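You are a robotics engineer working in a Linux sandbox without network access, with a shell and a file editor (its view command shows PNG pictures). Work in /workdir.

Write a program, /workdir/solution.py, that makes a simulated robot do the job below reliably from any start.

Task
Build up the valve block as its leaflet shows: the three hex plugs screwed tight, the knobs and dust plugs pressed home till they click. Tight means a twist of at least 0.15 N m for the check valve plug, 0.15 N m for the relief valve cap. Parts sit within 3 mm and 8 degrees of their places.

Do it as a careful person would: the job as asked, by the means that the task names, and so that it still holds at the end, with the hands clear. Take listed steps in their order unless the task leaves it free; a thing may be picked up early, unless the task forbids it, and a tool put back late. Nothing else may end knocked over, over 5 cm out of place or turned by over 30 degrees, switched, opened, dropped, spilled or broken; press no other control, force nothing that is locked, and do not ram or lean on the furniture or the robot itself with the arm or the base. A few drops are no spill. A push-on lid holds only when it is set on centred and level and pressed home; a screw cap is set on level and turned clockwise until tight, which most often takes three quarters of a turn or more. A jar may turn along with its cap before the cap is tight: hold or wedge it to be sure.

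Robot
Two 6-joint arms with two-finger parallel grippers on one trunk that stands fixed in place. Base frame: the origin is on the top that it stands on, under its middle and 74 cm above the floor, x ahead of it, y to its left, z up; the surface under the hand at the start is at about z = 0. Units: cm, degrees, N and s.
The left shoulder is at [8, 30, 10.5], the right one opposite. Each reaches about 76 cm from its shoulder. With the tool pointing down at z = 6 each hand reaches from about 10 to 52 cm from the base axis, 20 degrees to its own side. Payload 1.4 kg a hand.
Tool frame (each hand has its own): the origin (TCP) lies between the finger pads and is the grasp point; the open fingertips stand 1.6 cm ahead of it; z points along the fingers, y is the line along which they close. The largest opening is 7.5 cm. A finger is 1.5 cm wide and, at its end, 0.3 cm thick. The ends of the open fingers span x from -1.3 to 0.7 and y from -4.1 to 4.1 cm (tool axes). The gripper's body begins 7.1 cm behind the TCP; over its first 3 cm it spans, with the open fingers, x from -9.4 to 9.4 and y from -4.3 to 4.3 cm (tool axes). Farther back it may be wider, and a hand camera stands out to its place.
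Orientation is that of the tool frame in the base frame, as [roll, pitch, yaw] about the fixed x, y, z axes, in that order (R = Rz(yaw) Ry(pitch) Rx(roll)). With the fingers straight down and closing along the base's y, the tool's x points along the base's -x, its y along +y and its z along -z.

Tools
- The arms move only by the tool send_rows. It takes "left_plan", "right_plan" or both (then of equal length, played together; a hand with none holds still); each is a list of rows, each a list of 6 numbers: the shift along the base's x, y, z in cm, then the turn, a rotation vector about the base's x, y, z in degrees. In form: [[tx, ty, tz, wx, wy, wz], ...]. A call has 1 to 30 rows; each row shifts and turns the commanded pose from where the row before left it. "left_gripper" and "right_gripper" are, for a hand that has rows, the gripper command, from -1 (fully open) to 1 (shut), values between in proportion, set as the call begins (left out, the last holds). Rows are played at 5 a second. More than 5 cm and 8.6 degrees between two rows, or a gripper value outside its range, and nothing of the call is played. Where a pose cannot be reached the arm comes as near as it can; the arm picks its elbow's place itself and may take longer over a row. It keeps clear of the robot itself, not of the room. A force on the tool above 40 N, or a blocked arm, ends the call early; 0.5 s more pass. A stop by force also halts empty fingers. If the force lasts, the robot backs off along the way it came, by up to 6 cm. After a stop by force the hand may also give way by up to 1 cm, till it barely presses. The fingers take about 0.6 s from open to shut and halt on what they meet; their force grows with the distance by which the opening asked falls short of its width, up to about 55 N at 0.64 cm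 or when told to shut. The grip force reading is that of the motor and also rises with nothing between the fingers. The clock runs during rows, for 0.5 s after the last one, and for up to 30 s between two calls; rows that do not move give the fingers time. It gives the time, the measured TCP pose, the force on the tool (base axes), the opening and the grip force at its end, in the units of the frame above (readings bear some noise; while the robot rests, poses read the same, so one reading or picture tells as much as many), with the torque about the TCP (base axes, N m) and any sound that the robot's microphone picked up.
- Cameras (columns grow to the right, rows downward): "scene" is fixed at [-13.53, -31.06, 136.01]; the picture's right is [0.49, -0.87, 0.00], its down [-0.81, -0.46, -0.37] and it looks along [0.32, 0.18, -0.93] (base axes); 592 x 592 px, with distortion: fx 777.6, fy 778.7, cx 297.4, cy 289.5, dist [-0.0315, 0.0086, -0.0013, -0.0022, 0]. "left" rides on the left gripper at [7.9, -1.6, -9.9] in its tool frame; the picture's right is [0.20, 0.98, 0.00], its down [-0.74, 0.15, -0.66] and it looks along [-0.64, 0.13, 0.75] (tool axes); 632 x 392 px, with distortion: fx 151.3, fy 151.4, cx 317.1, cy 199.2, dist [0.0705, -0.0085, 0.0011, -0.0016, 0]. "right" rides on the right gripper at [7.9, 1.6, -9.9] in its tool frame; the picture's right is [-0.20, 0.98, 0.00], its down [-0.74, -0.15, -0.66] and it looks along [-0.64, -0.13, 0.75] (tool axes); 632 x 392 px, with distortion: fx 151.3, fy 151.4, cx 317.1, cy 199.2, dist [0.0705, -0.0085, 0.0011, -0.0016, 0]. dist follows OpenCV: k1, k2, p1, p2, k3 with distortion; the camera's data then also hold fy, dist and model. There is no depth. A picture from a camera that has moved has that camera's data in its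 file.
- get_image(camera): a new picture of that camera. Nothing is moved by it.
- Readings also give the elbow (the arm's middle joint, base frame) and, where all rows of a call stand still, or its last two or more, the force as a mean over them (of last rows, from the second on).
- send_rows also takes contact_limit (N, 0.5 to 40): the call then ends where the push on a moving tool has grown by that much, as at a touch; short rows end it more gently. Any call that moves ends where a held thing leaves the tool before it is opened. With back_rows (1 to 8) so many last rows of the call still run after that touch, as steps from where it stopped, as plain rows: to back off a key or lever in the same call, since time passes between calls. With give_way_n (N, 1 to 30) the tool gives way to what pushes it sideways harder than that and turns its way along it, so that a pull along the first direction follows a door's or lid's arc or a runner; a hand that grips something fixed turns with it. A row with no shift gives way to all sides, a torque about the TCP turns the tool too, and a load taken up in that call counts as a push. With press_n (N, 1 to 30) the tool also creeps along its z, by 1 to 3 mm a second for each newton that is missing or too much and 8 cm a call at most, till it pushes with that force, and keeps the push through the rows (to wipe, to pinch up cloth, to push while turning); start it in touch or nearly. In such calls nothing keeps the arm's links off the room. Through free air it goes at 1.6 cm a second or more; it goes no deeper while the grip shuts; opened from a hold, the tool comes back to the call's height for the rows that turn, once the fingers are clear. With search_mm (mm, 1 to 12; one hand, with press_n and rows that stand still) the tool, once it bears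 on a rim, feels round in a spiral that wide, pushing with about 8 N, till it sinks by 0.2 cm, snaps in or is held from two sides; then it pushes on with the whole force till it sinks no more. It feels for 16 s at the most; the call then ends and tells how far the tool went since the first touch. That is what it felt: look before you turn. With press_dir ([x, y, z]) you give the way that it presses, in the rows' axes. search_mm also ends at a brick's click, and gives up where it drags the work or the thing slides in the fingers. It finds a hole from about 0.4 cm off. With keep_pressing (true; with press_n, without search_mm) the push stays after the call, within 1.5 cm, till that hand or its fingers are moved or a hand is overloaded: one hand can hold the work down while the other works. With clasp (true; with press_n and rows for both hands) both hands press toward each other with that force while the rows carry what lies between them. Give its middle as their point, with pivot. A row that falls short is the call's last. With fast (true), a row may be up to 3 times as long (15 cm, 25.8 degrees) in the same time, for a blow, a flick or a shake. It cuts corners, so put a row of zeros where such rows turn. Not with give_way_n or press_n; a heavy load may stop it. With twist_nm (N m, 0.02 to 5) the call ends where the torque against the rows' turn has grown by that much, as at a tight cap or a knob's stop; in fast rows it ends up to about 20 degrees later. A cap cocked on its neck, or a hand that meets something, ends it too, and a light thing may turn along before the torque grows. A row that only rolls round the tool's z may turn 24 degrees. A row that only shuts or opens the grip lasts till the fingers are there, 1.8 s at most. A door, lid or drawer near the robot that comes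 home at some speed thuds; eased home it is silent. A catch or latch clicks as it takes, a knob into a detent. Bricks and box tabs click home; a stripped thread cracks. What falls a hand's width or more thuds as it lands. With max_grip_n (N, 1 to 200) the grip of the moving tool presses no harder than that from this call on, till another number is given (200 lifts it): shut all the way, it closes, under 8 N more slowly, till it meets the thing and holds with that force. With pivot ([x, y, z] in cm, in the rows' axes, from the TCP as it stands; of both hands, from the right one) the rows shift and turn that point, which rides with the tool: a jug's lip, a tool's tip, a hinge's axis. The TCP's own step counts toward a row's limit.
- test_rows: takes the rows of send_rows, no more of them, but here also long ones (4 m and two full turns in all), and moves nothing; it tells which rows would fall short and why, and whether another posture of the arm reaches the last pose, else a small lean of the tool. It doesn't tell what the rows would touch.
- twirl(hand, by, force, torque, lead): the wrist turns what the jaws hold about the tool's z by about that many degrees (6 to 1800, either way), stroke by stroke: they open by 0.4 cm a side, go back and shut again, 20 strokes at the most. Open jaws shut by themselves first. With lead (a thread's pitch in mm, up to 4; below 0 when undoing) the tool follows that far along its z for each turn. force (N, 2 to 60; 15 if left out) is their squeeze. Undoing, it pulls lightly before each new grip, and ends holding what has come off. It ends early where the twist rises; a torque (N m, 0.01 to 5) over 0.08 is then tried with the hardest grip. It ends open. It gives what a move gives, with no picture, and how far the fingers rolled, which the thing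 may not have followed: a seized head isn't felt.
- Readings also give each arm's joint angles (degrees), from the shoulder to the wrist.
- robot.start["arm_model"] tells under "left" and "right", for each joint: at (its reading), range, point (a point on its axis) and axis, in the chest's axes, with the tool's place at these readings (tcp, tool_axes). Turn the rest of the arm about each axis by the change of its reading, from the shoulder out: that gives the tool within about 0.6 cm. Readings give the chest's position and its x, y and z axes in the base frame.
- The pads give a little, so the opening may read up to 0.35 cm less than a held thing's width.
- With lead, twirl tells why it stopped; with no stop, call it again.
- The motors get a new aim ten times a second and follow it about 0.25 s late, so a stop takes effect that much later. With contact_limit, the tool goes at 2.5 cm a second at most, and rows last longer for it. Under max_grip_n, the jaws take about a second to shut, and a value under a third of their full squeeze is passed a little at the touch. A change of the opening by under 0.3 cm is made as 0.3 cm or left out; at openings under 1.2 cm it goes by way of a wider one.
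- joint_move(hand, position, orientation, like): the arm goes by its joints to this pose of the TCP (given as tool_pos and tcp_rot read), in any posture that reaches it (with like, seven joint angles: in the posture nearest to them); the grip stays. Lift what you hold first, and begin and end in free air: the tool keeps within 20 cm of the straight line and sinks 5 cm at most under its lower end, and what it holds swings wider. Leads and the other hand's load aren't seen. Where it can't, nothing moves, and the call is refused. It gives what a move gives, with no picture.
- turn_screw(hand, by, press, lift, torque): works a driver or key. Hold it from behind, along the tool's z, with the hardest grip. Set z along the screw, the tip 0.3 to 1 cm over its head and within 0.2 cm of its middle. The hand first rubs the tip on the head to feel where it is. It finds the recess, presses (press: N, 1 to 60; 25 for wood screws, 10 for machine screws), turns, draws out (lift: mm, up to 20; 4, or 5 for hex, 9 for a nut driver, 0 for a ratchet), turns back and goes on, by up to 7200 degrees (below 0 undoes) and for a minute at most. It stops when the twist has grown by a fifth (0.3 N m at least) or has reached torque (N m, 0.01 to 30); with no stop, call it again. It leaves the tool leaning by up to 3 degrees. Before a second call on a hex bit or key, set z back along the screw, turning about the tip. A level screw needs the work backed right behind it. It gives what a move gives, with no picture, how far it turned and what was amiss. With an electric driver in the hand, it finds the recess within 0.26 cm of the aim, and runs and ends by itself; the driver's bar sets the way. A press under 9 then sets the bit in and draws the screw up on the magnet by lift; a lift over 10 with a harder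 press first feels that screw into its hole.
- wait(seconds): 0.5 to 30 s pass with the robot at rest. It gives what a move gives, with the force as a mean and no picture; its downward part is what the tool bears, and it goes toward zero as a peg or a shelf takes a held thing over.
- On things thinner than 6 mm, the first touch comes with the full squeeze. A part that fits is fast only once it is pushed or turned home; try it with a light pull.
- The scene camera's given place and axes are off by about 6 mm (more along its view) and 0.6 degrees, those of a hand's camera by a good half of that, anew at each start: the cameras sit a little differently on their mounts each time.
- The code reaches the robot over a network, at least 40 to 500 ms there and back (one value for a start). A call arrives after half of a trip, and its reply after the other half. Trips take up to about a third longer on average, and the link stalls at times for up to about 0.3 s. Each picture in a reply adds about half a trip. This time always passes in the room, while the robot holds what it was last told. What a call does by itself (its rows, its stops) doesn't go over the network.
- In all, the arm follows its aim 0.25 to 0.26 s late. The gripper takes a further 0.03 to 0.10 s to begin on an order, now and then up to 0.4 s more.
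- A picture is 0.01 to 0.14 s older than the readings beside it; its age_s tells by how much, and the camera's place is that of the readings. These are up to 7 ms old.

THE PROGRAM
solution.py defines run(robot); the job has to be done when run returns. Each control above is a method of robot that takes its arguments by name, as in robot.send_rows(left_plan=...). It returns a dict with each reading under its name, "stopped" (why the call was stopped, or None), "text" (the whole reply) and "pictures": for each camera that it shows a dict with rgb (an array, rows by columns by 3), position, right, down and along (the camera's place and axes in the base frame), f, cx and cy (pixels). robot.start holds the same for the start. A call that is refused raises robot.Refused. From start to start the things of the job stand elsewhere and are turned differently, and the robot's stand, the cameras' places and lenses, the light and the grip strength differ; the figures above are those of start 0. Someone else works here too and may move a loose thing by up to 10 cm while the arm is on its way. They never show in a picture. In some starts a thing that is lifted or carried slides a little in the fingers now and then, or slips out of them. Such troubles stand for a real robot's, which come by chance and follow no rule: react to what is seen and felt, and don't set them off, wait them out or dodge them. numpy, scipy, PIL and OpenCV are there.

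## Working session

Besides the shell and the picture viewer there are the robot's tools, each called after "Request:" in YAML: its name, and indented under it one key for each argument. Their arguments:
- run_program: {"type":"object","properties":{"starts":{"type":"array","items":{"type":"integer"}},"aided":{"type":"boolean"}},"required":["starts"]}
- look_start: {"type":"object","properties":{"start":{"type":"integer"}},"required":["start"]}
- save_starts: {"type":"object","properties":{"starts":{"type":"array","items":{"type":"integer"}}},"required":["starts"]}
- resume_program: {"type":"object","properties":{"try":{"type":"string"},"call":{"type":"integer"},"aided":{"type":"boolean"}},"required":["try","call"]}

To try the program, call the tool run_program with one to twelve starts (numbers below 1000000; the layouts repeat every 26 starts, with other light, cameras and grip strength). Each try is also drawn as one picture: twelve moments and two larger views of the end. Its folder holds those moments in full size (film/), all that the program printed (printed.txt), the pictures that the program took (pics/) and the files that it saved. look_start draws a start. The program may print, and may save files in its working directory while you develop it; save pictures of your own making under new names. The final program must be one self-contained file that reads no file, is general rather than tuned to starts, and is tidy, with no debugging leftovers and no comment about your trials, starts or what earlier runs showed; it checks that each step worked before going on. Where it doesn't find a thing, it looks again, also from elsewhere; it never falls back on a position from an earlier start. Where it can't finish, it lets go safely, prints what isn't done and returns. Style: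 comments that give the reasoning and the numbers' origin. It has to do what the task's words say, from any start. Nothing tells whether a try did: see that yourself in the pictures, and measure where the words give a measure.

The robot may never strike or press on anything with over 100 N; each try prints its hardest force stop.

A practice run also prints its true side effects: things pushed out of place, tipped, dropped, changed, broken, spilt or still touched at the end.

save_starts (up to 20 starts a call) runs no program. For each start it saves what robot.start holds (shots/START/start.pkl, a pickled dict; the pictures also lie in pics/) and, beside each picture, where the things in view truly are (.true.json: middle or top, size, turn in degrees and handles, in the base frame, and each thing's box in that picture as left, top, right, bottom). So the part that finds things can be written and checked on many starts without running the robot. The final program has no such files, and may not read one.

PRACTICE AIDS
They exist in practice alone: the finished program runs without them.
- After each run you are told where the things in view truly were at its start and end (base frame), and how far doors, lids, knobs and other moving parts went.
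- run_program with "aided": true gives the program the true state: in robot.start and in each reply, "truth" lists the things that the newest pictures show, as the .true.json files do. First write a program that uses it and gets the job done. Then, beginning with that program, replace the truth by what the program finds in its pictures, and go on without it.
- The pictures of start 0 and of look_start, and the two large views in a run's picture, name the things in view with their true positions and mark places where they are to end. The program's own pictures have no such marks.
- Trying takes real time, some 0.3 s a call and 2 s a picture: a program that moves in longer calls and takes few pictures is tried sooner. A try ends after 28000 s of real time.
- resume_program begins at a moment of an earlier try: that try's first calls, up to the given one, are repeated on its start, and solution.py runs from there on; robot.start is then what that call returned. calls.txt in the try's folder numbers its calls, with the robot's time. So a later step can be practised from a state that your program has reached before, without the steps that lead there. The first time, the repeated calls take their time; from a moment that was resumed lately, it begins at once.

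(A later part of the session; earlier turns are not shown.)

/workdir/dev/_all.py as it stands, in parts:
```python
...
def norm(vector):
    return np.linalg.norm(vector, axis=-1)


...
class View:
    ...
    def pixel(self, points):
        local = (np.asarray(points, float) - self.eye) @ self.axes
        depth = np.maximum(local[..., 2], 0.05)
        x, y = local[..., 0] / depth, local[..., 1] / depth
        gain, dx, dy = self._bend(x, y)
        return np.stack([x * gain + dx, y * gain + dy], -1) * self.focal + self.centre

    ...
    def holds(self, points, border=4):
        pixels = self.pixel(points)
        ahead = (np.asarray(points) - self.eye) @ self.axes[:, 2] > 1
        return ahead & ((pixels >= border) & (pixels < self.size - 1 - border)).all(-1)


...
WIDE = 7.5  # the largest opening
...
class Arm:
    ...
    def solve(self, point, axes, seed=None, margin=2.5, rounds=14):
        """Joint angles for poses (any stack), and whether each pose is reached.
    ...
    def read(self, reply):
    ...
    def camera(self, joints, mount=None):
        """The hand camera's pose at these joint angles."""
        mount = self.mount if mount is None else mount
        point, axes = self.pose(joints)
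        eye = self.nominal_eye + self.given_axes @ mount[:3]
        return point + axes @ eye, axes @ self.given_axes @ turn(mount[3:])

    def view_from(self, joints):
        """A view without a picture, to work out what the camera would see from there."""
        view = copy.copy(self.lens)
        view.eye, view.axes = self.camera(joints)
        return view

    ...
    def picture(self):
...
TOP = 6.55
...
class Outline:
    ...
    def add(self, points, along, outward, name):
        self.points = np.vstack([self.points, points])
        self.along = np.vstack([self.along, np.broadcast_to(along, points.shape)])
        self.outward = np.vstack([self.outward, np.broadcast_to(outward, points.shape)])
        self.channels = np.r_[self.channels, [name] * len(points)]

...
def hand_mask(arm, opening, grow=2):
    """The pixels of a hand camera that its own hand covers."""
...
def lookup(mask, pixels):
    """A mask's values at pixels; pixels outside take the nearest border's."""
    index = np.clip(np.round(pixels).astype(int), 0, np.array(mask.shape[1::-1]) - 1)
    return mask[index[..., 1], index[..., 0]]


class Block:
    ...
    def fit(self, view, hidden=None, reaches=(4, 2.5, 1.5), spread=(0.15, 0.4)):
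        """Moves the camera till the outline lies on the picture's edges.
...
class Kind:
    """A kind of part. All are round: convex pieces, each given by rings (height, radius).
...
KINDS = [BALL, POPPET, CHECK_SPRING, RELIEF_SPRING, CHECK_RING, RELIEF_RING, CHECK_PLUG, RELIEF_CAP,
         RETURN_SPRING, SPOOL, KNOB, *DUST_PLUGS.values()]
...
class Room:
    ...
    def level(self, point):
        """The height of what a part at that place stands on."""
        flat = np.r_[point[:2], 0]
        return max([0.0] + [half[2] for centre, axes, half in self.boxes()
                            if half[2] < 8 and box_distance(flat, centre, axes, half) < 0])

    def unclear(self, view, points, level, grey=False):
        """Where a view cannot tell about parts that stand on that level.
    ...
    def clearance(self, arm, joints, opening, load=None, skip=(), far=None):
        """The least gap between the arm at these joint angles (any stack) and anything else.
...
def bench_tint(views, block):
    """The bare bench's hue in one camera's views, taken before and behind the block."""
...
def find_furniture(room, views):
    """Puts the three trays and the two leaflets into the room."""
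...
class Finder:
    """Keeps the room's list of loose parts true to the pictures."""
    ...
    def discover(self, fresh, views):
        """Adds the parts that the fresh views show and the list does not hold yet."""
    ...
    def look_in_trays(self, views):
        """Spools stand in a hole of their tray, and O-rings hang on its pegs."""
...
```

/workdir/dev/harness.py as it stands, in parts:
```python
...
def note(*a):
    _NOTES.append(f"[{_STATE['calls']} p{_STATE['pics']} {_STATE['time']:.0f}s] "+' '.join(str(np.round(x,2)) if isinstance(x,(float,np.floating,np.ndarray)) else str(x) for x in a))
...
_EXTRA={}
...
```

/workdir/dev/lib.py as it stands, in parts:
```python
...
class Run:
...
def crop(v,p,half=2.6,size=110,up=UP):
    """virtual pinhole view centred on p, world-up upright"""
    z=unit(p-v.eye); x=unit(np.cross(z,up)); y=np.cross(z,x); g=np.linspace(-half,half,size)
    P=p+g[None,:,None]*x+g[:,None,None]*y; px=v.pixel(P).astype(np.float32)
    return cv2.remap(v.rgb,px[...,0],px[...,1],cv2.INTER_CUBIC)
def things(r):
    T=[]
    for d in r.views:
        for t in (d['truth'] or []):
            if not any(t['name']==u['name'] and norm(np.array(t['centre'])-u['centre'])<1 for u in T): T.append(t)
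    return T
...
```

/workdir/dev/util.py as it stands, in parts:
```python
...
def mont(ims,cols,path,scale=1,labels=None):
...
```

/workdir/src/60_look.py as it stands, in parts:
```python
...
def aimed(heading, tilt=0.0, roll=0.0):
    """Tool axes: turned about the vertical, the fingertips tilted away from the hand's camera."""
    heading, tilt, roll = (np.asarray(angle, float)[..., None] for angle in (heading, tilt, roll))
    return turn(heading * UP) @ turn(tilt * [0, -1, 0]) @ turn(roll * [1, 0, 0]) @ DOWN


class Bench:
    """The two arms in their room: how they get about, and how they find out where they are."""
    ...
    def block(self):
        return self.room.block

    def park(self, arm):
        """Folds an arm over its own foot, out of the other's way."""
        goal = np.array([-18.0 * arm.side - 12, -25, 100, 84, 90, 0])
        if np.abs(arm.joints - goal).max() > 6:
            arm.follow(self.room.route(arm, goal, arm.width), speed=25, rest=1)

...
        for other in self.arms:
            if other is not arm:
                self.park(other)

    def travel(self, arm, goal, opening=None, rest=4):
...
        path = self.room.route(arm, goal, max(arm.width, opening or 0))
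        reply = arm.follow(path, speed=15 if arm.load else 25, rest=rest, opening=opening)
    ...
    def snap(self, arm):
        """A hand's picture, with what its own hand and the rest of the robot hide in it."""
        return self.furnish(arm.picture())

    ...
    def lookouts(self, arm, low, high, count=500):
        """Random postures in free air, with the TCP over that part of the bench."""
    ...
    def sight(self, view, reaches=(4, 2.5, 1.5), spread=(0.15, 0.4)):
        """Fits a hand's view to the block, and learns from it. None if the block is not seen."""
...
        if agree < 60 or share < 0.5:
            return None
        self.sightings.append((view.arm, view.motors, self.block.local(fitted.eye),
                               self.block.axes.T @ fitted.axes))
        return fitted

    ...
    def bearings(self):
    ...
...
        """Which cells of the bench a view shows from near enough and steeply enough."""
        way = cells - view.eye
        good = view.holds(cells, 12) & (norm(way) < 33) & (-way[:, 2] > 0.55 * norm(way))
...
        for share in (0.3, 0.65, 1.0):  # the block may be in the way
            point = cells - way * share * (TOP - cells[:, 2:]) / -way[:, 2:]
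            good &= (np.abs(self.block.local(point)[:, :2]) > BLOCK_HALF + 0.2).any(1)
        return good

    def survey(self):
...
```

```bash
cd /workdir && cat src/60_look.py dev/harness.py dev/lib.py dev/e1.py dev/p2.py dev/fake.py build.sh dev/util.py
```

```text
# ---------------------------------------------------------------------------------------------
# Getting about and getting one's bearings
# ---------------------------------------------------------------------------------------------


def aimed(heading, tilt=0.0, roll=0.0):
    """Tool axes: turned about the vertical, the fingertips tilted away from the hand's camera."""
    heading, tilt, roll = (np.asarray(angle, float)[..., None] for angle in (heading, tilt, roll))
    return turn(heading * UP) @ turn(tilt * [0, -1, 0]) @ turn(roll * [1, 0, 0]) @ DOWN


class Bench:
    """The two arms in their room: how they get about, and how they find out where they are."""

    def __init__(self, robot):
        self.robot = robot
        self.arms = [Arm(robot, "left"), Arm(robot, "right")]
        self.room = Room(self.arms)
        self.sightings = []
        self.views = []
        self.able = []  # the arms that are calibrated

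    @property
    def block(self):
        return self.room.block

    def park(self, arm):
        """Folds an arm over its own foot, out of the other's way."""
        goal = np.array([-18.0 * arm.side - 12, -25, 100, 84, 90, 0])
        if np.abs(arm.joints - goal).max() > 6:
            arm.follow(self.room.route(arm, goal, arm.width), speed=25, rest=1)

    def travel(self, arm, goal, opening=None, rest=4):
        for other in self.arms:
            if other is not arm:
                self.park(other)
        path = self.room.route(arm, goal, max(arm.width, opening or 0))
        reply = arm.follow(path, speed=15 if arm.load else 25, rest=rest, opening=opening)
        if reply["stopped"] or np.abs(arm.joints - goal).max() > 4:
            raise Trouble(f"the {arm.hand} arm did not get there: {reply['stopped']}")
        arm.trust_rest()

    def snap(self, arm):
        """A hand's picture, with what its own hand and the rest of the robot hide in it."""
        return self.furnish(arm.picture())

    def furnish(self, view):
        view.hidden = hand_mask(view.arm, view.opening)
        bulks = [[column[4 * (arm is view.arm):] for column in arm.bulk()] for arm in self.arms]
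        mast = [np.outer([0, 4, 8, 12, 16, 20], UP), np.array([5.6, 5.6, 3.5, 3.5, 3.5, 3.5])]
        view.bulk = [np.concatenate(column) for column in zip(mast, *bulks)]
        return view

    def lookouts(self, arm, low, high, count=500):
        """Random postures in free air, with the TCP over that part of the bench."""
        random = self.room.random
        points = np.c_[random.uniform(low, high, (count, 2)), random.uniform(12, 16, count)]
        outward = np.degrees(np.arctan2(*(points - arm.base).T[1::-1]))
        axes = turn(outward[:, None] * UP) @ turn(random.uniform(0, 30, (count, 1)) * [0, -1, 0])
        axes = axes @ aimed(random.uniform(-105, 105, count), 0, random.uniform(-8, 8, count))
        joints, reached = arm.solve(points, axes)
        joints = joints[reached]
        return joints[self.room.clearance(arm, joints, WIDE) > 1.5] if len(joints) else joints

    def sight(self, view, reaches=(4, 2.5, 1.5), spread=(0.15, 0.4)):
        """Fits a hand's view to the block, and learns from it. None if the block is not seen."""
        hidden = hand_mask(view.arm, view.opening)
        fitted, agree, share = self.block.fit(view, hidden, reaches, spread)
        if agree < 60 or share < 0.5:
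            return None
        self.sightings.append((view.arm, view.motors, self.block.local(fitted.eye),
                               self.block.axes.T @ fitted.axes))
        return fitted

    def find_mount(self, arm):
        views = []
        for opening in (WIDE, 0.0, 2.8):
            arm.hold(5, opening)
            views.append(arm.picture())
        fit_mount(arm, views)

    def calibrate_arm(self, arm):
        """Looks at the block from six unlike postures and fits the joints' offsets to that."""
        middle = self.block.origin[:2]
        postures = self.lookouts(arm, middle - [16, 22], middle + [12, 22], 900)
        hidden = hand_mask(arm, WIDE)
        worth = np.array([self.block.in_sight(view, hidden).sum()
                          / max(norm(view.eye - self.block.origin), 17) ** 2
                          for view in map(arm.view_from, postures)])
        if (worth > 0.2).sum() < 6:
            return False
        postures = postures[worth >= max(0.2, np.sort(worth)[-40:][0])]
        visited, good = [arm.joints], 0
        for _ in range(12):
            apart = np.min([norm((postures - joints) * [1, 1, 1, 1, 1, 0.4])
                            for joints in visited], axis=0)
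            goal = postures[apart.argmax() if good else apart.argmin() if len(visited) == 1
                            else self.room.random.integers(len(postures))]
            visited.append(goal)
            self.travel(arm, goal, WIDE)
            view = arm.picture()
            self.views.append(view)
            if not (good and self.sight(view, (7, 5, 3, 2, 1.5), (0.5, 1.0))):
                found = spot_block(view, hidden)
                if found is None:
                    continue
                block, fitted = found
                self.sightings.append((arm, view.motors, block.local(fitted.eye),
                                       block.axes.T @ fitted.axes))
            calibrate(self.arms, self.block, self.sightings)
            good += 1
            if good == 6:
                break
        return good >= 3

    def find_block(self):
        """The block, roughly: from the pictures at hand, or else by looking about."""
        found = spot_block(View(self.robot.start["pictures"]["scene"]))
        for attempt in range(16):
            if found:
                return found[0]
            arm = self.arms[attempt % 2]
            postures = self.lookouts(arm, [14, -40], [30, 40], 200)
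            target = [26, (0, -10, 10, -25, -20, 25, 30, -35)[attempt // 2], TOP]
            hidden = hand_mask(arm, WIDE)
            probe = Block(*target[:2], 0)
            worth = [probe.in_sight(view, hidden).sum() / max(norm(view.eye - target), 24) ** 2
                     for view in map(arm.view_from, postures)]
            self.travel(arm, postures[np.argmax(worth)], WIDE)
            found = spot_block(arm.picture(), hidden)
        raise Trouble("the block was not found")

    def bearings(self):
        for arm in self.arms:
            self.find_mount(arm)
        self.room.block = self.find_block()
        for arm in sorted(self.arms, key=lambda arm: norm(arm.base - self.block.origin)):
            if self.calibrate_arm(arm):
                self.able.append(arm)
        for view in self.views:
            view.eye, view.axes = view.arm.camera(view.motors + view.arm.offsets)

    def ground_seen(self, view, cells):
        """Which cells of the bench a view shows from near enough and steeply enough."""
        way = cells - view.eye
        good = view.holds(cells, 12) & (norm(way) < 33) & (-way[:, 2] > 0.55 * norm(way))
        if "mask" not in view.arm.__dict__:
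            view.arm.mask = hand_mask(view.arm, WIDE, 8)
        good &= lookup(view.arm.mask, view.pixel(cells)) == 0
        for share in (0.3, 0.65, 1.0):  # the block may be in the way
            point = cells - way * share * (TOP - cells[:, 2:]) / -way[:, 2:]
            good &= (np.abs(self.block.local(point)[:, :2]) > BLOCK_HALF + 0.2).any(1)
        return good

    def survey(self):
        x, y = np.meshgrid(np.arange(5, 52, 1.5), np.arange(-46, 43, 1.5) + self.block.origin[1])
        cells = np.c_[x.ravel(), y.ravel(), np.ones(x.size)]
        cells = cells[(np.abs(self.block.local(cells)[:, :2]) > BLOCK_HALF + 0.8).any(1)]
        for arm in self.arms:
            cells = cells[norm(cells - arm.base) > 6]
        unseen = np.ones(len(cells), bool)
        for view in self.views:
            unseen &= ~self.ground_seen(view, cells)
        for arm in self.able[::-1]:
            for other in self.arms:
                if other is not arm:
                    self.park(other)
            low, high = cells[:, :2].min(0), cells[:, :2].max(0)
            postures = self.lookouts(arm, low, high, 1500)
            views = [arm.view_from(joints) for joints in postures]
            for view in views:
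                view.arm = arm
            sees = np.array([self.ground_seen(view, cells) for view in views])
            own = np.array([norm(cells - other.base) for other in self.able]).argmin(0) \
                == self.able.index(arm)
            while True:
                gain = (sees & unseen & own).sum(1)
                if gain.max() < 3:
                    break
                best = (gain / (norm(postures - arm.joints) + 300)).argmax()
                self.travel(arm, postures[best], WIDE)
                view = arm.picture()
                view.arm = arm
                self.views.append(view)
                unseen &= ~(self.ground_seen(view, cells) | sees[best])
        return unseen.sum(), len(cells)
# ---- dev harness (not part of the final program)
import pickle as _pickle, traceback as _tb, time as _time, os as _os
np.set_printoptions(linewidth=200,suppress=True,precision=2)
_LOG=[]; _NOTES=[]; _STATE={'calls':0,'pics':0,'truth':None,'time':0}
def note(*a):
    _NOTES.append(f"[{_STATE['calls']} p{_STATE['pics']} {_STATE['time']:.0f}s] "+' '.join(str(np.round(x,2)) if isinstance(x,(float,np.floating,np.ndarray)) else str(x) for x in a))
class Recorder:
    def __init__(s,r): s._r=r; s.start=r.start; s.Refused=r.Refused
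    def __getattr__(s,name):
        if name.startswith('_'): raise AttributeError(name)
        f=getattr(s._r,name)
        def call(**k):
            r=f(**k); _STATE['calls']+=1
            q=dict(r); q['pictures']={c:{a:b for a,b in p.items() if a!='rgb'} for c,p in r.get('pictures',{}).items()}
            if name=='get_image': _STATE['pics']+=1
            if r.get('truth'): _STATE['truth']=r['truth']
            _STATE['time']=r.get('time',_STATE['time']) or _STATE['time']
            _LOG.append((name,k,q)); return r
        return call
_VIEWS=[]
_picture=Arm.picture
def _pic(self):
    v=_picture(self); v.number=_STATE['pics']
    _VIEWS.append(dict(number=v.number,call=_STATE['calls'],hand=self.hand,motors=v.motors.copy(),opening=v.opening,offsets=self.offsets.copy(),mount=self.mount.copy(),eye=v.eye.copy(),axes=v.axes.copy(),truth=_LOG[-1][2].get('truth')))
    return v
Arm.picture=_pic
_EXTRA={}
def _finish(robot):
    st={k:v for k,v in robot.start.items()}
    _pickle.dump(dict(start=st,log=_LOG,views=_VIEWS,extra=_EXTRA),open('log.pkl','wb'))
    open('notes.txt','w').write('\n'.join(_NOTES)+'\n')
def run(robot):
    r=Recorder(robot); t=_time.process_time()
    try: _main(r)
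    except Exception: print(_tb.format_exc()[-1500:]); note(_tb.format_exc())
    print('calls',_STATE['calls'],'pics',_STATE['pics'],'cpu',round(_time.process_time()-t))
    _finish(robot)
_follow=Arm.follow
def _fol(self,path,*a,**k):
    q0=self.joints.copy(); r=_follow(self,path,*a,**k); g=np.asarray(path)[-1]
    _EXTRA.setdefault('moves',[]).append((self.hand,_STATE['calls'],q0,np.asarray(path).copy(),self.joints.copy(),k.get('push',1),k.get('rest',2)))
    return r
Arm.follow=_fol
import glob,sys
_src=''.join(open(f).read()+'\n\n' for f in sorted(glob.glob('/workdir/src/*.py')))
open('/workdir/dev/_all.py','w').write(_src)
from _all import *
from util import mont,pics
import pickle
np.set_printoptions(linewidth=200,suppress=True,precision=2)
def start(s): return pickle.load(open(f'/workdir/shots/{s%26}/start.pkl','rb'))
def rpy(a): return Rotation.from_euler('xyz',a,degrees=True).as_matrix()
import os
class Run:
    def __init__(s,name):
        if isinstance(name,tuple): name=f'{name[0]:03d}_start{name[1]}'
        s.name=name; s.dir=f'/workdir/runs/{name}'; s.__dict__.update(pickle.load(open(s.dir+'/log.pkl','rb')))
        s.files=[f for f in sorted(os.listdir(s.dir+'/pics'),key=lambda f:int(f.split('_')[0])) if f.endswith('.png') and not f.startswith('000_')]
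        s.picrep=[e for e in s.log if e[0]=='get_image']
        s.arms={h:Arm(s,h) for h in('left','right')}
        if 'offsets' in s.extra:
            for h,a in s.arms.items(): a.offsets=s.extra['offsets'][h]; a.mount=s.extra['mount'][h]; a.shift=s.extra.get('shift',{}).get(h,np.zeros(3))
            s.block=Block(*s.extra['block'])
        s.vd={v['number']:v for v in s.views}
    def rgb(s,n): return np.ascontiguousarray(cv2.imread(s.dir+'/pics/'+s.files[n-1])[:,:,::-1])
    def view(s,n,final=True):
        p=dict(list(s.picrep[n-1][2]['pictures'].values())[0]); p['rgb']=s.rgb(n); v=View(p); v.number=n
        if n in s.vd:
            d=s.vd[n]; v.arm=s.arms[d['hand']]; v.motors=d['motors']; v.opening=d['opening']; v.truth=d['truth']
            v.eye,v.axes=v.arm.camera(v.motors+v.arm.offsets) if final else (d['eye'],d['axes'])
        return v
def crop(v,p,half=2.6,size=110,up=UP):
    """virtual pinhole view centred on p, world-up upright"""
    z=unit(p-v.eye); x=unit(np.cross(z,up)); y=np.cross(z,x); g=np.linspace(-half,half,size)
    P=p+g[None,:,None]*x+g[:,None,None]*y; px=v.pixel(P).astype(np.float32)
    return cv2.remap(v.rgb,px[...,0],px[...,1],cv2.INTER_CUBIC)
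def things(r):
    T=[]
    for d in r.views:
        for t in (d['truth'] or []):
            if not any(t['name']==u['name'] and norm(np.array(t['centre'])-u['centre'])<1 for u in T): T.append(t)
    return T
def bench(r):
    """Bench with the run's final calibration and all views furnished"""
    b=Bench.__new__(Bench); b.arms=list(r.arms.values()); b.room=Room(b.arms); b.room.block=r.block; b.views=[]; b.able=b.arms
    for n,d in r.vd.items():
        last=[e for e in r.log[:d['call']] if 'left_tool_pos' in e[2]]
        for a in b.arms:
            if last: a.read(last[-1][2])
        b.views.append(b.furnish(r.view(n)))
    for a in b.arms: a.tint=bench_tint([v for v in b.views if v.arm is a],r.block)
    return b
RUNS=[(9,4),(9,12)]+[(10,s) for s in (26,34,41,43,45,50)]
def _main(robot):
    b=Bench(robot)
    try:
        b.bearings(); note('cal',b.block.origin,b.block.heading,[a.offsets for a in b.able],len(b.sightings))
        print(b.block.origin,b.block.heading,[a.offsets for a in b.able],len(b.sightings),b.survey())
    finally:
        _EXTRA.update(block=(*b.block.origin[:2],b.block.heading),offsets={a.hand:a.offsets for a in b.arms},mount={a.hand:a.mount for a in b.arms})
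from lib import *
import time
for rn in RUNS:
    r=Run(rn); b=bench(r); V=[v for v in b.views if v.opening>7]; t0=time.time(); find_furniture(b.room,V); t1=time.time()
    hd=lambda A:round(float(np.degrees(np.arctan2(A[1,0],A[0,0]))),1)
    print(rn,[(r.block.local(c)[:2].round(1).tolist(),hd(A)) for c,A,h in b.room.trays+b.room.kit[:1]+b.room.leaflets[:1]])
    F=Finder(b.room); F.look_in_trays(V); F.discover(V,V); print('   time',round(t1-t0,1),round(time.time()-t1,1),len(b.room.parts))
    T=things(r); off=np.array([26.3,round(r.block.origin[1]/5)*5,TOP]); used=set()
    for p in b.room.parts:
        c=r.block.local(p.centre)+off; t=min(T,key=lambda t:norm(c-t['centre'])); d=c-t['centre']; tilt=round(np.degrees(np.arccos(p.axis[2])))
        if norm(d)<1.5:
            used.add(id(t)); ok=p.kind.name.endswith(t['name']) and (abs(tilt-t['tilt'])<10 or p.kind is BALL)
            if not ok or norm(d)>.45 or p.match<.45: print('     ' if ok else '  BAD',p.kind.name,tilt,'|',t['name'],t['tilt'],d,round(p.match,2),round(p.gain,2),p.looks)
        else: print('  extra',p.kind.name,tilt,c,round(p.match,2),round(p.gain,2),p.looks)
    for t in T:
        if id(t) not in used: print('  MISSED',t['name'],t['centre'])
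# kinematic fake robot for catching code errors offline (pictures are start pictures)
from lib import *
class Fake:
    class Refused(Exception): pass
    def __init__(s,n):
        s.start=start(n); s.arms={h:Arm(s,h) for h in('left','right')}; s.r={k:v for k,v in s.start.items() if k!='pictures'}; s.n=0
    def send_rows(s,**k):
        s.n+=1
        for h,a in s.arms.items():
            if h+'_plan' not in k: continue
            p,R=a.pose(); q=a.motors
            for row in k[h+'_plan']:
                assert norm(np.array(row[:3]))<=5 and norm(np.array(row[3:]))<=8.6
                p=p+row[:3]; R=turn(row[3:])@R; q,ok=a.solve(p,R,q,margin=0)
            a.motors=q; p,R=a.pose()
            s.r.update({h+'_tool_pos':p,h+'_tcp_rot':Rotation.from_matrix(R).as_euler('xyz',degrees=True),h+'_joint angles':np.insert(q,2,0)})
            if h+'_gripper' in k: s.r[h+'_width']=3.75*(1-k[h+'_gripper'])
        s.r.update(stopped=None,text=''); return dict(s.r)
    def get_image(s,camera):
        p=dict(s.start['pictures'][camera]); a=s.arms[camera]; e,A=a.camera(a.motors); p.update(position=e,right=A[:,0],down=A[:,1],along=A[:,2])
        return {'pictures':{camera:p}}
#!/bin/bash
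# usage: build.sh [dev/expN.py]   (no argument: final program)
cd /workdir
python - "$@" <<'P'
import glob,sys
s='\n\n'.join(open(f).read() for f in sorted(glob.glob('src/*.py')))
if len(sys.argv)>1:
    s=s.replace('def run(robot)','def _run(robot)')+'\n\n'+open('dev/harness.py').read()+'\n\n'+''.join(open(f).read()+'\n' for f in sys.argv[1:])
open('solution.py','w').write(s)
compile(s,'solution.py','exec')
P
import cv2,numpy as np,pickle
def mont(ims,cols,path,scale=1,labels=None):
    out=[]
    for i,im in enumerate(ims):
        im=np.ascontiguousarray(im[:,:,::-1]) if im.ndim==3 else cv2.cvtColor(im,cv2.COLOR_GRAY2BGR)
        if scale!=1: im=cv2.resize(im,None,fx=scale,fy=scale,interpolation=cv2.INTER_CUBIC if scale>1 else cv2.INTER_AREA)
        if labels is not None: cv2.putText(im,str(labels[i]),(3,13),0,0.45,(0,255,255),1)
        out.append(im)
    H=max(o.shape[0] for o in out);W=max(o.shape[1] for o in out)
    out=[cv2.copyMakeBorder(o,0,H-o.shape[0],0,W-o.shape[1],0) for o in out]
    while len(out)%cols: out.append(out[0]*0)
    cv2.imwrite(path,np.vstack([np.hstack(out[i:i+cols]) for i in range(0,len(out),cols)]))
def pics(run):
    L=pickle.load(open(f'/workdir/runs/{run}/log.pkl','rb'))
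    return [(e[1],e[2],e[3],e[4]['pictures'][e[1]],e[4].get('truth')) for e in L if e[0]=='pic']
```

View /workdir/start0/pics/000_scene.png

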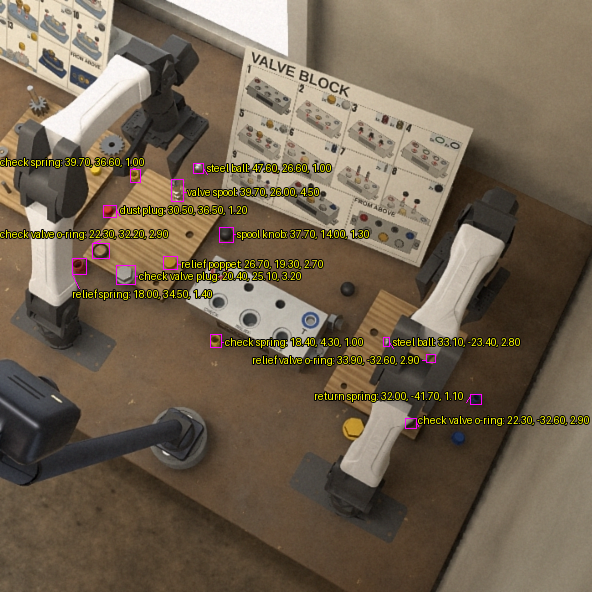

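```bash
cd /workdir && python - <<'P'
s=open('src/60_look.py').read()
s=s.replace("""            self.travel(arm, goal, WIDE)
            view = arm.picture()
            self.views.append(view)
            if not (good""","""            self.travel(arm, goal, WIDE)
            view = self.snap(arm)
            self.views.append(view)
            if not (good""")
s=s.replace("""        hidden = hand_mask(view.arm, view.opening)
        fitted, agree, share = self.block.fit(view, hidden, reaches, spread)""","""        fitted, agree, share = self.block.fit(view, view.hidden, reaches, spread)""")
s=s.replace("""            view.eye, view.axes = view.arm.camera(view.motors + view.arm.offsets)

    def ground_seen(self, view, cells):""","""            view.eye, view.axes = view.arm.camera(view.motors + view.arm.offsets)
        for arm in self.able:
            arm.tint = bench_tint([view for view in self.views if view.arm is arm], self.block)
        self.views = [view for view in self.views if view.arm in self.able]

    def ground_seen(self, view, hidden, cells):""")
s=s.replace("""        if "mask" not in view.arm.__dict__:
            view.arm.mask = hand_mask(view.arm, WIDE, 8)
        good &= lookup(view.arm.mask, view.pixel(cells)) == 0
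""","""        good &= lookup(hidden, view.pixel(cells)) == 0
""")
a=s.index("        unseen = np.ones(len(cells), bool)")
s=s[:a]+'''        unseen = np.ones(len(cells), bool)
        hidden = {arm: hand_mask(arm, WIDE, 8) for arm in self.able}
        for view in self.views:
            unseen &= ~self.ground_seen(view, hidden[view.arm], cells)
        nearest = np.array([norm(cells - arm.base) for arm in self.able]).argmin(0)
        for arm in self.able[::-1]:
            self.make_room(arm)
            postures = self.lookouts(arm, cells[:, :2].min(0), cells[:, :2].max(0), 1500)
            sees = np.array([self.ground_seen(arm.view_from(joints), hidden[arm], cells)
                             for joints in postures])
            while True:
                gain = (sees & unseen & (nearest == self.able.index(arm))).sum(1)
                if gain.max() < 3:
                    break
                best = (gain / (norm(postures - arm.joints) + 300)).argmax()
                self.travel(arm, postures[best], WIDE)
                self.views.append(self.snap(arm))
                unseen &= ~(self.ground_seen(self.views[-1], hidden[arm], cells) | sees[best])
'''
s=s.replace("""    def travel(self, arm, goal, opening=None, rest=4):
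        for other in self.arms:
            if other is not arm:
                self.park(other)
""","""    def make_room(self, arm):
        for other in self.arms:
            if other is not arm:
                self.park(other)

    def travel(self, arm, goal, opening=None, rest=4):
        self.make_room(arm)
""")
open('src/60_look.py','w').write(s)
P
cat >> dev/harness.py <<'P'
# ---- snapshots for resume_program
import types as _types
class _P(_pickle.Pickler):
    def persistent_id(s,o):
        if isinstance(o,Recorder): return ('robot',)
        if isinstance(o,Kind): return ('kind',o.name)
        if isinstance(o,type) and globals().get(o.__name__) is o and o.__module__==Kind.__module__: return ('cls',o.__name__)
    def reducer_override(s,o):
        if type(o).__module__==Kind.__module__ and hasattr(o,'__dict__') and not isinstance(o,(type,_types.FunctionType,Exception)):
            d=dict(o.__dict__)
            if isinstance(o,View): d['cache']={}
            import copyreg
            return (copyreg._reconstructor,(type(o),object,None),d)
        return NotImplemented
class _U(_pickle.Unpickler):
    def persistent_load(s,p):
        if p[0]=='robot': return s.robot
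        if p[0]=='kind': return next(k for k in KINDS if k.name==p[1])
        return globals()[p[1]]
_SAVED={}
def save(job,tag=''):
    n=_STATE['calls']+_STATE.get('base',0)
    _P(open(f'snap_{n}.pkl','wb')).dump((job,_TRUTH)); note('SNAP',n,tag)
def load(robot,run,n):
    u=_U(open(f'/workdir/runs/{run}/snap_{n}.pkl','rb')); u.robot=robot; _STATE['base']=n
    job,t=u.load(); _TRUTH[:]=t; _EXTRA['from']=(run,n); return job
_TRUTH=[]
def keep(b):
    _EXTRA.update(block=(*b.block.origin[:2],b.block.heading),offsets={a.hand:a.offsets for a in b.arms},mount={a.hand:a.mount for a in b.arms},shift={a.hand:a.shift for a in b.arms},tint={a.hand:getattr(a,'tint',None) for a in b.arms})
def truth_parts(b):
    """parts from the truth of all pictures so far, in my frame"""
    off=b.block.origin-[26.3,round(b.block.origin[1]/5)*5,TOP]; T=[]
    for d in _VIEWS:
        for t in d['truth'] or []:
            if not any(t['name']==u['name'] and norm(np.array(t['centre'])-u['centre'])<1 for u in T): T.append(t)
    return T,off
P
cat > dev/e2.py <<'P'
def _main(robot):
    b=Bench(robot)
    try:
        b.bearings(); b.survey(); find_furniture(b.room,b.views)
        F=Finder(b.room); F.look_in_trays(b.views); F.discover(b.views,b.views)
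        T,off=truth_parts(b); _TRUTH[:]=T
        for t in T: note(t)
        for p in b.room.parts: note(p.kind.name,p.centre,p.axis,p.match)
        save(b,'survey')
        # close looks
        rnd=np.random.default_rng(1); done=set(); _EXTRA['close']=[]
        for t in sorted(T,key=lambda t:-t['centre'][1]):
            c=np.array(t['centre'])+off; key=(t['name'],round(t['tilt']/10))
            if key in done: continue
            arm=b.arms[0 if c[1]>0 else 1]; b.make_room(arm)
            n=4000; az=rnd.uniform(0,360,n); el=rnd.uniform(15,50,n); d=rnd.uniform(5.5,10,n)
            eye=c+d[:,None]*np.c_[np.cos(np.radians(az))*np.cos(np.radians(el)),np.sin(np.radians(az))*np.cos(np.radians(el)),np.sin(np.radians(el))]
            A=aimed(az+180+rnd.uniform(-45,45,n),rnd.uniform(30,70,n),rnd.uniform(-10,10,n))
            q,ok=arm.solve(eye-A@arm.nominal_eye,A)
            q,el,d=q[ok],el[ok],d[ok]
            if not len(q): note('no pose',t['name']); continue
            g=b.room.clearance(arm,q,WIDE); hid=hand_mask(arm,WIDE,25)
            best=None
            for i in np.argsort(d+el*0.08):
                if g[i]<0.9: continue
                v=arm.view_from(q[i]); v.hidden=hid; v.bulk=(np.zeros((0,3)),np.zeros(0))
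                if v.holds(c,45) and not b.room.unclear(v,c[None],b.room.level(c))[0]: best=i; break
            if best is None: note('no pose',t['name']); continue
            try: b.travel(arm,q[best],WIDE)
            except Trouble as e: note(e); continue
            v=b.snap(arm); done.add(key); _EXTRA['close'].append((v.number,t,c)); note('close',t['name'],d[best],el[best])
    finally: keep(b)
P
./build.sh dev/e2.py && cd dev && python - <<'P'
from lib import *
r=Run((10,26)); print(things(r)[0]); print([k for k in r.log[-1][2]])
P
```

```text
{'name': 'steel ball', 'centre': [47.6, 26.6, 1.0], 'size': [1.9, 1.9, 1.9], 'yaw': 126.0, 'tilt': 0, 'foot_top_z': [0.0, 1.9]}
['stopped', 'text', 'taken', 'truth', 'pictures']
```

Request:
run_program:
  starts: [3,0]
  aided: true

```text
start 3: the program ran to its end; ended at 206 s after 88 calls; force stops 0; side effects: none; picture: runs/011_start3/film.png
truly, at the start (base frame, cm): steel ball middle [33.1, 29.5, 2.8], turned 54.0 degrees; check spring middle [13.4, 30.5, 1.0], turned -95.0 degrees; check valve o-ring middle [20.8, 30.7, 2.9], turned -84.0 degrees; return spring middle [41.0, 12.7, 1.1], turned 79.0 degrees; valve spool middle [38.7, 26.5, 4.5], turned -84.0 degrees; steel ball middle [48.9, -26.3, 1.0], turned -39.0 degrees; check spring middle [40.7, -38.2, 1.0], turned -169.0 degrees; check valve o-ring middle [19.1, -31.6, 2.9], turned -93.0 degrees; return spring middle [33.6, 6.7, 1.1], turned -5.0 degrees; valve spool middle [36.8, -26.4, 4.5], turned -93.0 degrees; relief poppet middle [25.7, 22.5, 2.7], turned 32.0 degrees; relief spring middle [47.1, 27.1, 1.4], turned -50.0 degrees; relief valve o-ring middle [30.7, -32.3, 2.9], turned -93.0 degrees; check valve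 plug middle [34.5, -12.4, 1.4], turned 74.0 degrees; spool knob middle [32.1, 24.3, 3.1], turned 170.0 degrees; check valve plug middle [24.3, -40.5, 1.4], turned -85.0 degrees
truly, at the end (base frame, cm): check spring middle [13.4, 30.5, 1.0], turned -95.0 degrees; check valve o-ring middle [20.8, 30.7, 2.9], turned -84.0 degrees; return spring middle [41.0, 12.7, 1.1], turned 79.0 degrees; steel ball middle [48.9, -26.3, 1.0], turned -39.0 degrees; check spring middle [40.7, -38.2, 1.0], turned -169.0 degrees; check valve o-ring middle [19.1, -31.6, 2.9], turned -93.0 degrees; return spring middle [33.7, 6.8, 1.1], turned -5.0 degrees; valve spool middle [36.8, -26.4, 4.5], turned -93.0 degrees; relief poppet middle [25.7, 22.5, 2.7], turned 32.0 degrees; relief spring middle [47.1, 27.1, 1.4], turned -50.0 degrees; relief valve o-ring middle [30.7, -32.3, 2.9], turned -93.0 degrees; check valve plug middle [34.5, -12.4, 1.4], turned 74.0 degrees; spool knob middle [32.1, 24.3, 3.1], turned 170.0 degrees; dust plug middle [14.5, 20.2, 1.2], turned 121.0 degrees; check valve plug middle [24.3, -40.5, 1.4], turned -85.0 degrees; dust plug middle [15.7, 7.4, 1.2], turned -103.0 degrees
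calls 88 pics 38 cpu 24

start 0: the program ran to its end; ended at 208 s after 87 calls; force stops 0; side effects: vb spool1 is still touched; vb relief ring is still touched; picture: runs/011_start0/film.png
truly, at the start (base frame, cm): steel ball middle [47.6, 26.6, 1.0], turned 126.0 degrees; check spring middle [39.7, 36.6, 1.0], turned -165.0 degrees; check valve o-ring middle [22.3, 32.2, 2.9], turned -90.0 degrees; return spring middle [32.5, 8.5, 1.1], turned 88.0 degrees; valve spool middle [39.7, 26.0, 4.5], turned -90.0 degrees; steel ball middle [33.1, -23.4, 2.8], turned 1.0 degrees; check spring middle [18.4, 4.3, 1.0], turned 58.0 degrees; check valve o-ring middle [22.3, -32.6, 2.9], turned -90.0 degrees; return spring middle [32.0, -41.7, 1.1], turned 22.0 degrees; valve spool middle [39.7, -26.4, 4.5], turned -90.0 degrees; relief poppet middle [26.7, 19.3, 2.7], turned -86.0 degrees; relief spring middle [18.0, 34.5, 1.4], turned -23.0 degrees; relief valve o-ring middle [33.9, -32.6, 2.9], turned -90.0 degrees; check valve plug middle [20.4, 25.1, 3.2], turned -30.0 degrees; spool knob middle [37.7, 14.0, 1.3], turned -94.0 degrees; dust plug middle [30.5, 36.5, 1.2], turned -164.0 degrees
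truly, at the end (base frame, cm): steel ball middle [47.6, 26.6, 1.0], turned 126.0 degrees; check spring middle [39.7, 36.6, 1.0], turned -165.0 degrees; check valve o-ring middle [22.3, 32.1, 2.9], turned -91.0 degrees; return spring middle [32.5, 8.5, 1.1], turned 88.0 degrees; valve spool middle [39.7, 25.7, 4.5], turned -91.0 degrees; steel ball middle [33.3, -32.0, 2.8], turned -15.0 degrees; check spring middle [18.4, 4.3, 1.0], turned 58.0 degrees; check valve o-ring middle [19.5, -35.4, 2.9], turned -116.0 degrees; return spring middle [30.5, -44.5, 1.1], turned 10.0 degrees; valve spool middle [37.7, -37.4, 4.5], turned -118.0 degrees; relief poppet middle [26.6, 19.2, 2.7], turned -86.0 degrees; relief spring middle [18.0, 34.5, 1.4], turned -23.0 degrees; relief valve o-ring middle [30.0, -40.4, 2.9], turned -115.0 degrees; check valve plug middle [20.4, 25.0, 3.2], turned -31.0 degrees; spool knob middle [37.7, 14.0, 1.3], turned -94.0 degrees; dust plug middle [30.5, 36.5, 1.2], turned -164.0 degrees
calls 87 pics 40 cpu 27
```

```bash
cd /workdir && grep -v "'name'" runs/011_start0/notes.txt | cut -c1-150; ls runs/011_start0 runs/011_start0/film; cd dev; python - <<'P'
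from lib import *
r=Run((11,0))
for d in r.views:
    s=[t['centre'] for t in d['truth'] if t['name']=='valve spool']
    print(d['number'],d['call'],d['hand'][0],s,end=' | ')
P
```

```text
[60 p28 123s] check valve o-ring [22.34 32.3   2.9 ] [0. 0. 1.] 0.34
[60 p28 123s] check valve o-ring [ 22.1  -32.71   2.9 ] [0. 0. 1.] 0.33
[60 p28 123s] relief valve o-ring [ 33.7  -32.79   2.9 ] [0. 0. 1.] 0.67
[60 p28 123s] relief valve cap [ 16.26 -25.72   1.35] [0. 0. 1.] 0.95
[60 p28 123s] check valve plug [20.55 25.08  3.15] [0. 0. 1.] 0.86
[60 p28 123s] spool knob [37.91 13.92  1.25] [0. 0. 1.] 0.85
[60 p28 123s] relief spring [18.02 34.62  1.35] [0. 0. 1.] 0.8
[60 p28 123s] relief poppet [26.77 19.17  2.7 ] [0. 0. 1.] 0.86
[60 p28 123s] spool knob [ 39.02 -11.96   1.25] [0. 0. 1.] 0.76
[60 p28 123s] red dust plug [30.73 36.32  1.15] [ 0.  0. -1.] 0.77
[60 p28 123s] blue dust plug [ 23.7  -42.29   1.15] [0. 0. 1.] 0.75
[60 p28 123s] relief poppet [18.36  3.99  1.15] [0.5  0.87 0.  ] 0.72
[60 p28 123s] steel ball [47.99 26.69  0.95] [0. 0. 1.] 0.66
[60 p28 123s] valve spool [19.82 24.06  3.85] [0. 0. 1.] 0.35
[60 p28 123s] valve spool [ 31.84 -12.97   3.85] [0. 0. 1.] 0.26
[60 p28 123s] relief poppet [39.88 36.43  1.15] [-0.5   0.87  0.  ] 0.46
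[60 p28 123s] steel ball [ 32.85 -23.32   2.75] [0. 0. 1.] 0.39
[60 p28 123s] spool knob [31.39 -8.77  1.25] [ 0.  0. -1.] 0.27
[60 p28 123s] return spring [ 31.69 -41.81   1.1 ] [0. 0. 1.] 0.31
[60 p28 123s] SNAP 60 survey
[63 p29 143s] close check spring 5.54 30.28
[65 p30 148s] close dust plug 6.35 22.69
[67 p31 151s] close relief spring 5.58 17.61
[69 p32 156s] close check valve o-ring 5.7 16.01
[72 p33 165s] close steel ball 7.7 28.57
[74 p34 169s] close valve spool 5.64 15.89
[76 p35 175s] close check valve plug 5.61 19.83
[78 p36 179s] close relief poppet 5.79 18.97
[80 p37 185s] close spool knob 5.93 15.37
[82 p38 193s] close return spring 8.32 26.81
[85 p39 201s] close check valve plug 5.51 28.8
[87 p40 207s] close relief valve o-ring 5.69 16.28
runs/011_start0:
calls.txt
film
film.png
log.pkl
notes.txt
pics
printed.txt
snap_60.pkl
solution.py

runs/011_start0/film:
00_0s.png
01_12s.png
02_37s.png
03_53s.png
04_68s.png
05_82s.png
06_101s.png
07_116s.png
08_139s.png
09_156s.png
10_185s.png
11_208s.png
1 2 l [[39.7, 26.0, 4.5], [39.7, -26.4, 4.5]] | 2 4 l [[39.7, 26.0, 4.5], [39.7, -26.4, 4.5]] | 3 6 l [[39.7, 26.0, 4.5], [39.7, -26.4, 4.5]] | 4 8 r [[39.7, 26.0, 4.5], [39.7, -26.4, 4.5]] | 5 10 r [[39.7, 26.0, 4.5], [39.7, -26.4, 4.5]] | 6 12 r [[39.7, 26.0, 4.5], [39.7, -26.4, 4.5]] | 7 15 r [[39.7, 26.0, 4.5], [39.7, -26.4, 4.5]] | 8 18 r [[39.7, 26.0, 4.5]] | 9 20 r [[39.7, 26.0, 4.5], [39.7, -26.4, 4.5]] | 10 22 r [[39.7, 26.0, 4.5], [39.7, -26.4, 4.5]] | 11 24 r [[39.7, 26.0, 4.5]] | 12 26 r [[39.7, 26.0, 4.5], [39.7, -26.4, 4.5]] | 13 29 l [[39.7, 26.0, 4.5], [39.7, -26.4, 4.5]] | 14 31 l [[39.7, 26.0, 4.5], [39.7, -26.4, 4.5]] | 15 33 l [[39.7, 26.0, 4.5], [39.7, -26.4, 4.5]] | 16 35 l [[39.7, 26.0, 4.5], [39.7, -26.4, 4.5]] | 17 37 l [[39.7, 26.0, 4.5], [39.7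, -26.4, 4.5]] | 18 39 l [[39.7, 26.0, 4.5], [39.7, -26.4, 4.5]] | 19 41 l [[39.7, 26.0, 4.5], [39.7, -26.4, 4.5]] | 20 43 l [[39.7, 26.0, 4.5], [39.7, -26.4, 4.5]] | 21 45 l [[39.7, 26.0, 4.5], [39.7, -26.4, 4.5]] | 22 47 l [[39.7, 26.0, 4.5], [39.7, -26.4, 4.5]] | 23 50 r [[39.7, 26.0, 4.5], [39.7, -26.4, 4.5]] | 24 52 r [[39.7, 26.0, 4.5], [39.7, -26.4, 4.5]] | 25 54 r [[39.7, 26.0, 4.5], [39.7, -26.4, 4.5]] | 26 56 r [[39.7, 26.0, 4.5], [39.7, -26.4, 4.5]] | 27 58 r [[39.7, 26.0, 4.5], [39.7, -26.4, 4.5]] | 28 60 r [[39.7, 26.0, 4.5], [39.7, -26.4, 4.5]] | 29 63 l [[39.7, 26.0, 4.5], [39.7, -26.4, 4.5]] | 30 65 l [[39.7, 26.0, 4.5], [39.7, -26.4, 4.5]] | 31 67 l [[39.7, 26.0, 4.5], [39.7, -26.4, 4.5]] | 32 69 l [[39.7, 26.0, 4.5], [39.7, -26.4, 4.5]] | 33 72 l [[39.7, 26.0, 4.5], [39.7, -26.4, 4.5]] | 34 74 l [[39.7, 26.0, 4.5], [39.7, -26.4, 4.5]] | 35 76 l [[39.7, 25.7, 4.5], [39.7, -26.4, 4.5]] | 36 78 l [[39.7, 25.7, 4.5], [39.7, -26.4, 4.5]] | 37 80 l [[39.7, 25.7, 4.5], [39.7, -26.4, 4.5]] | 38 82 l [[39.7, 25.7, 4.5], [39.7, -26.4, 4.5]] | 39 85 r [[39.7, 25.7, 4.5], [39.7, -26.4, 4.5]] | 40 87 r [[39.7, 25.7, 4.5], [37.7, -37.4, 4.5]] | 
```

View /workdir/runs/011_start0/film.png

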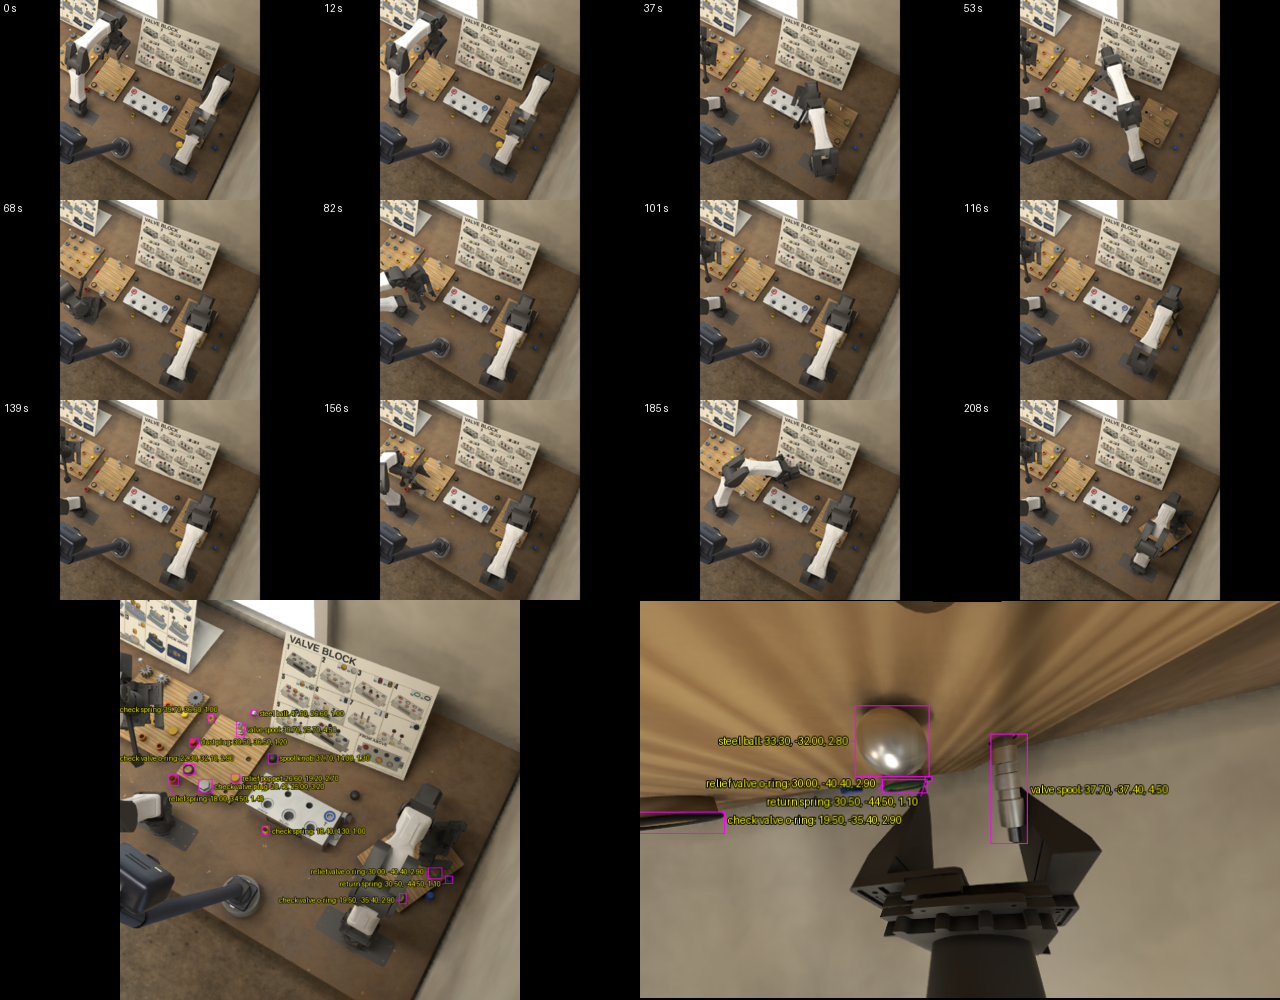

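```bash
cd /workdir/dev; cat > a.py <<'P'
from lib import *
ims=[];L=[]
for rn in [(11,3),(11,0)]:
    r=Run(rn)
    for n,t,c in r.extra['close']:
        v=r.view(n); h=4.4 if t['name']=='valve spool' else 2.4
        ims.append(crop(v,c,h,250)); L.append(f"{rn[1]}/{n} {t['name']} {t['tilt']} {t['size'][0]}x{t['size'][2]}")
mont(ims[:15],5,'../v/a.png',1,L); mont(ims[15:],5,'../v/b.png',1,L[15:])
print(L)
P
python a.py
```

```text
['3/29 check valve o-ring 0 3.3x0.6', '3/30 check spring 0 1.8x2.0', '3/31 steel ball 0 1.9x1.9', '3/32 relief spring 0 2.2x2.7', '3/33 valve spool 0 1.6x7.7', '3/34 spool knob 0 2.8x2.5', '3/35 relief poppet 0 2.3x1.8', '3/36 return spring 0 1.4x2.2', '3/37 check valve plug 0 3.6x2.7', '3/38 relief valve o-ring 0 3.7x0.6', '0/29 check spring 0 1.8x2.0', '0/30 dust plug 0 2.4x2.3', '0/31 relief spring 0 2.2x2.7', '0/32 check valve o-ring 0 3.3x0.6', '0/33 steel ball 0 1.9x1.9', '0/34 valve spool 0 1.6x7.7', '0/35 check valve plug 0 3.6x2.7', '0/36 relief poppet 0 2.3x1.8', '0/37 spool knob 0 2.8x2.5', '0/38 return spring 0 1.4x2.2', '0/39 check valve plug 109 3.6x2.7', '0/40 relief valve o-ring 0 3.7x0.6']
```

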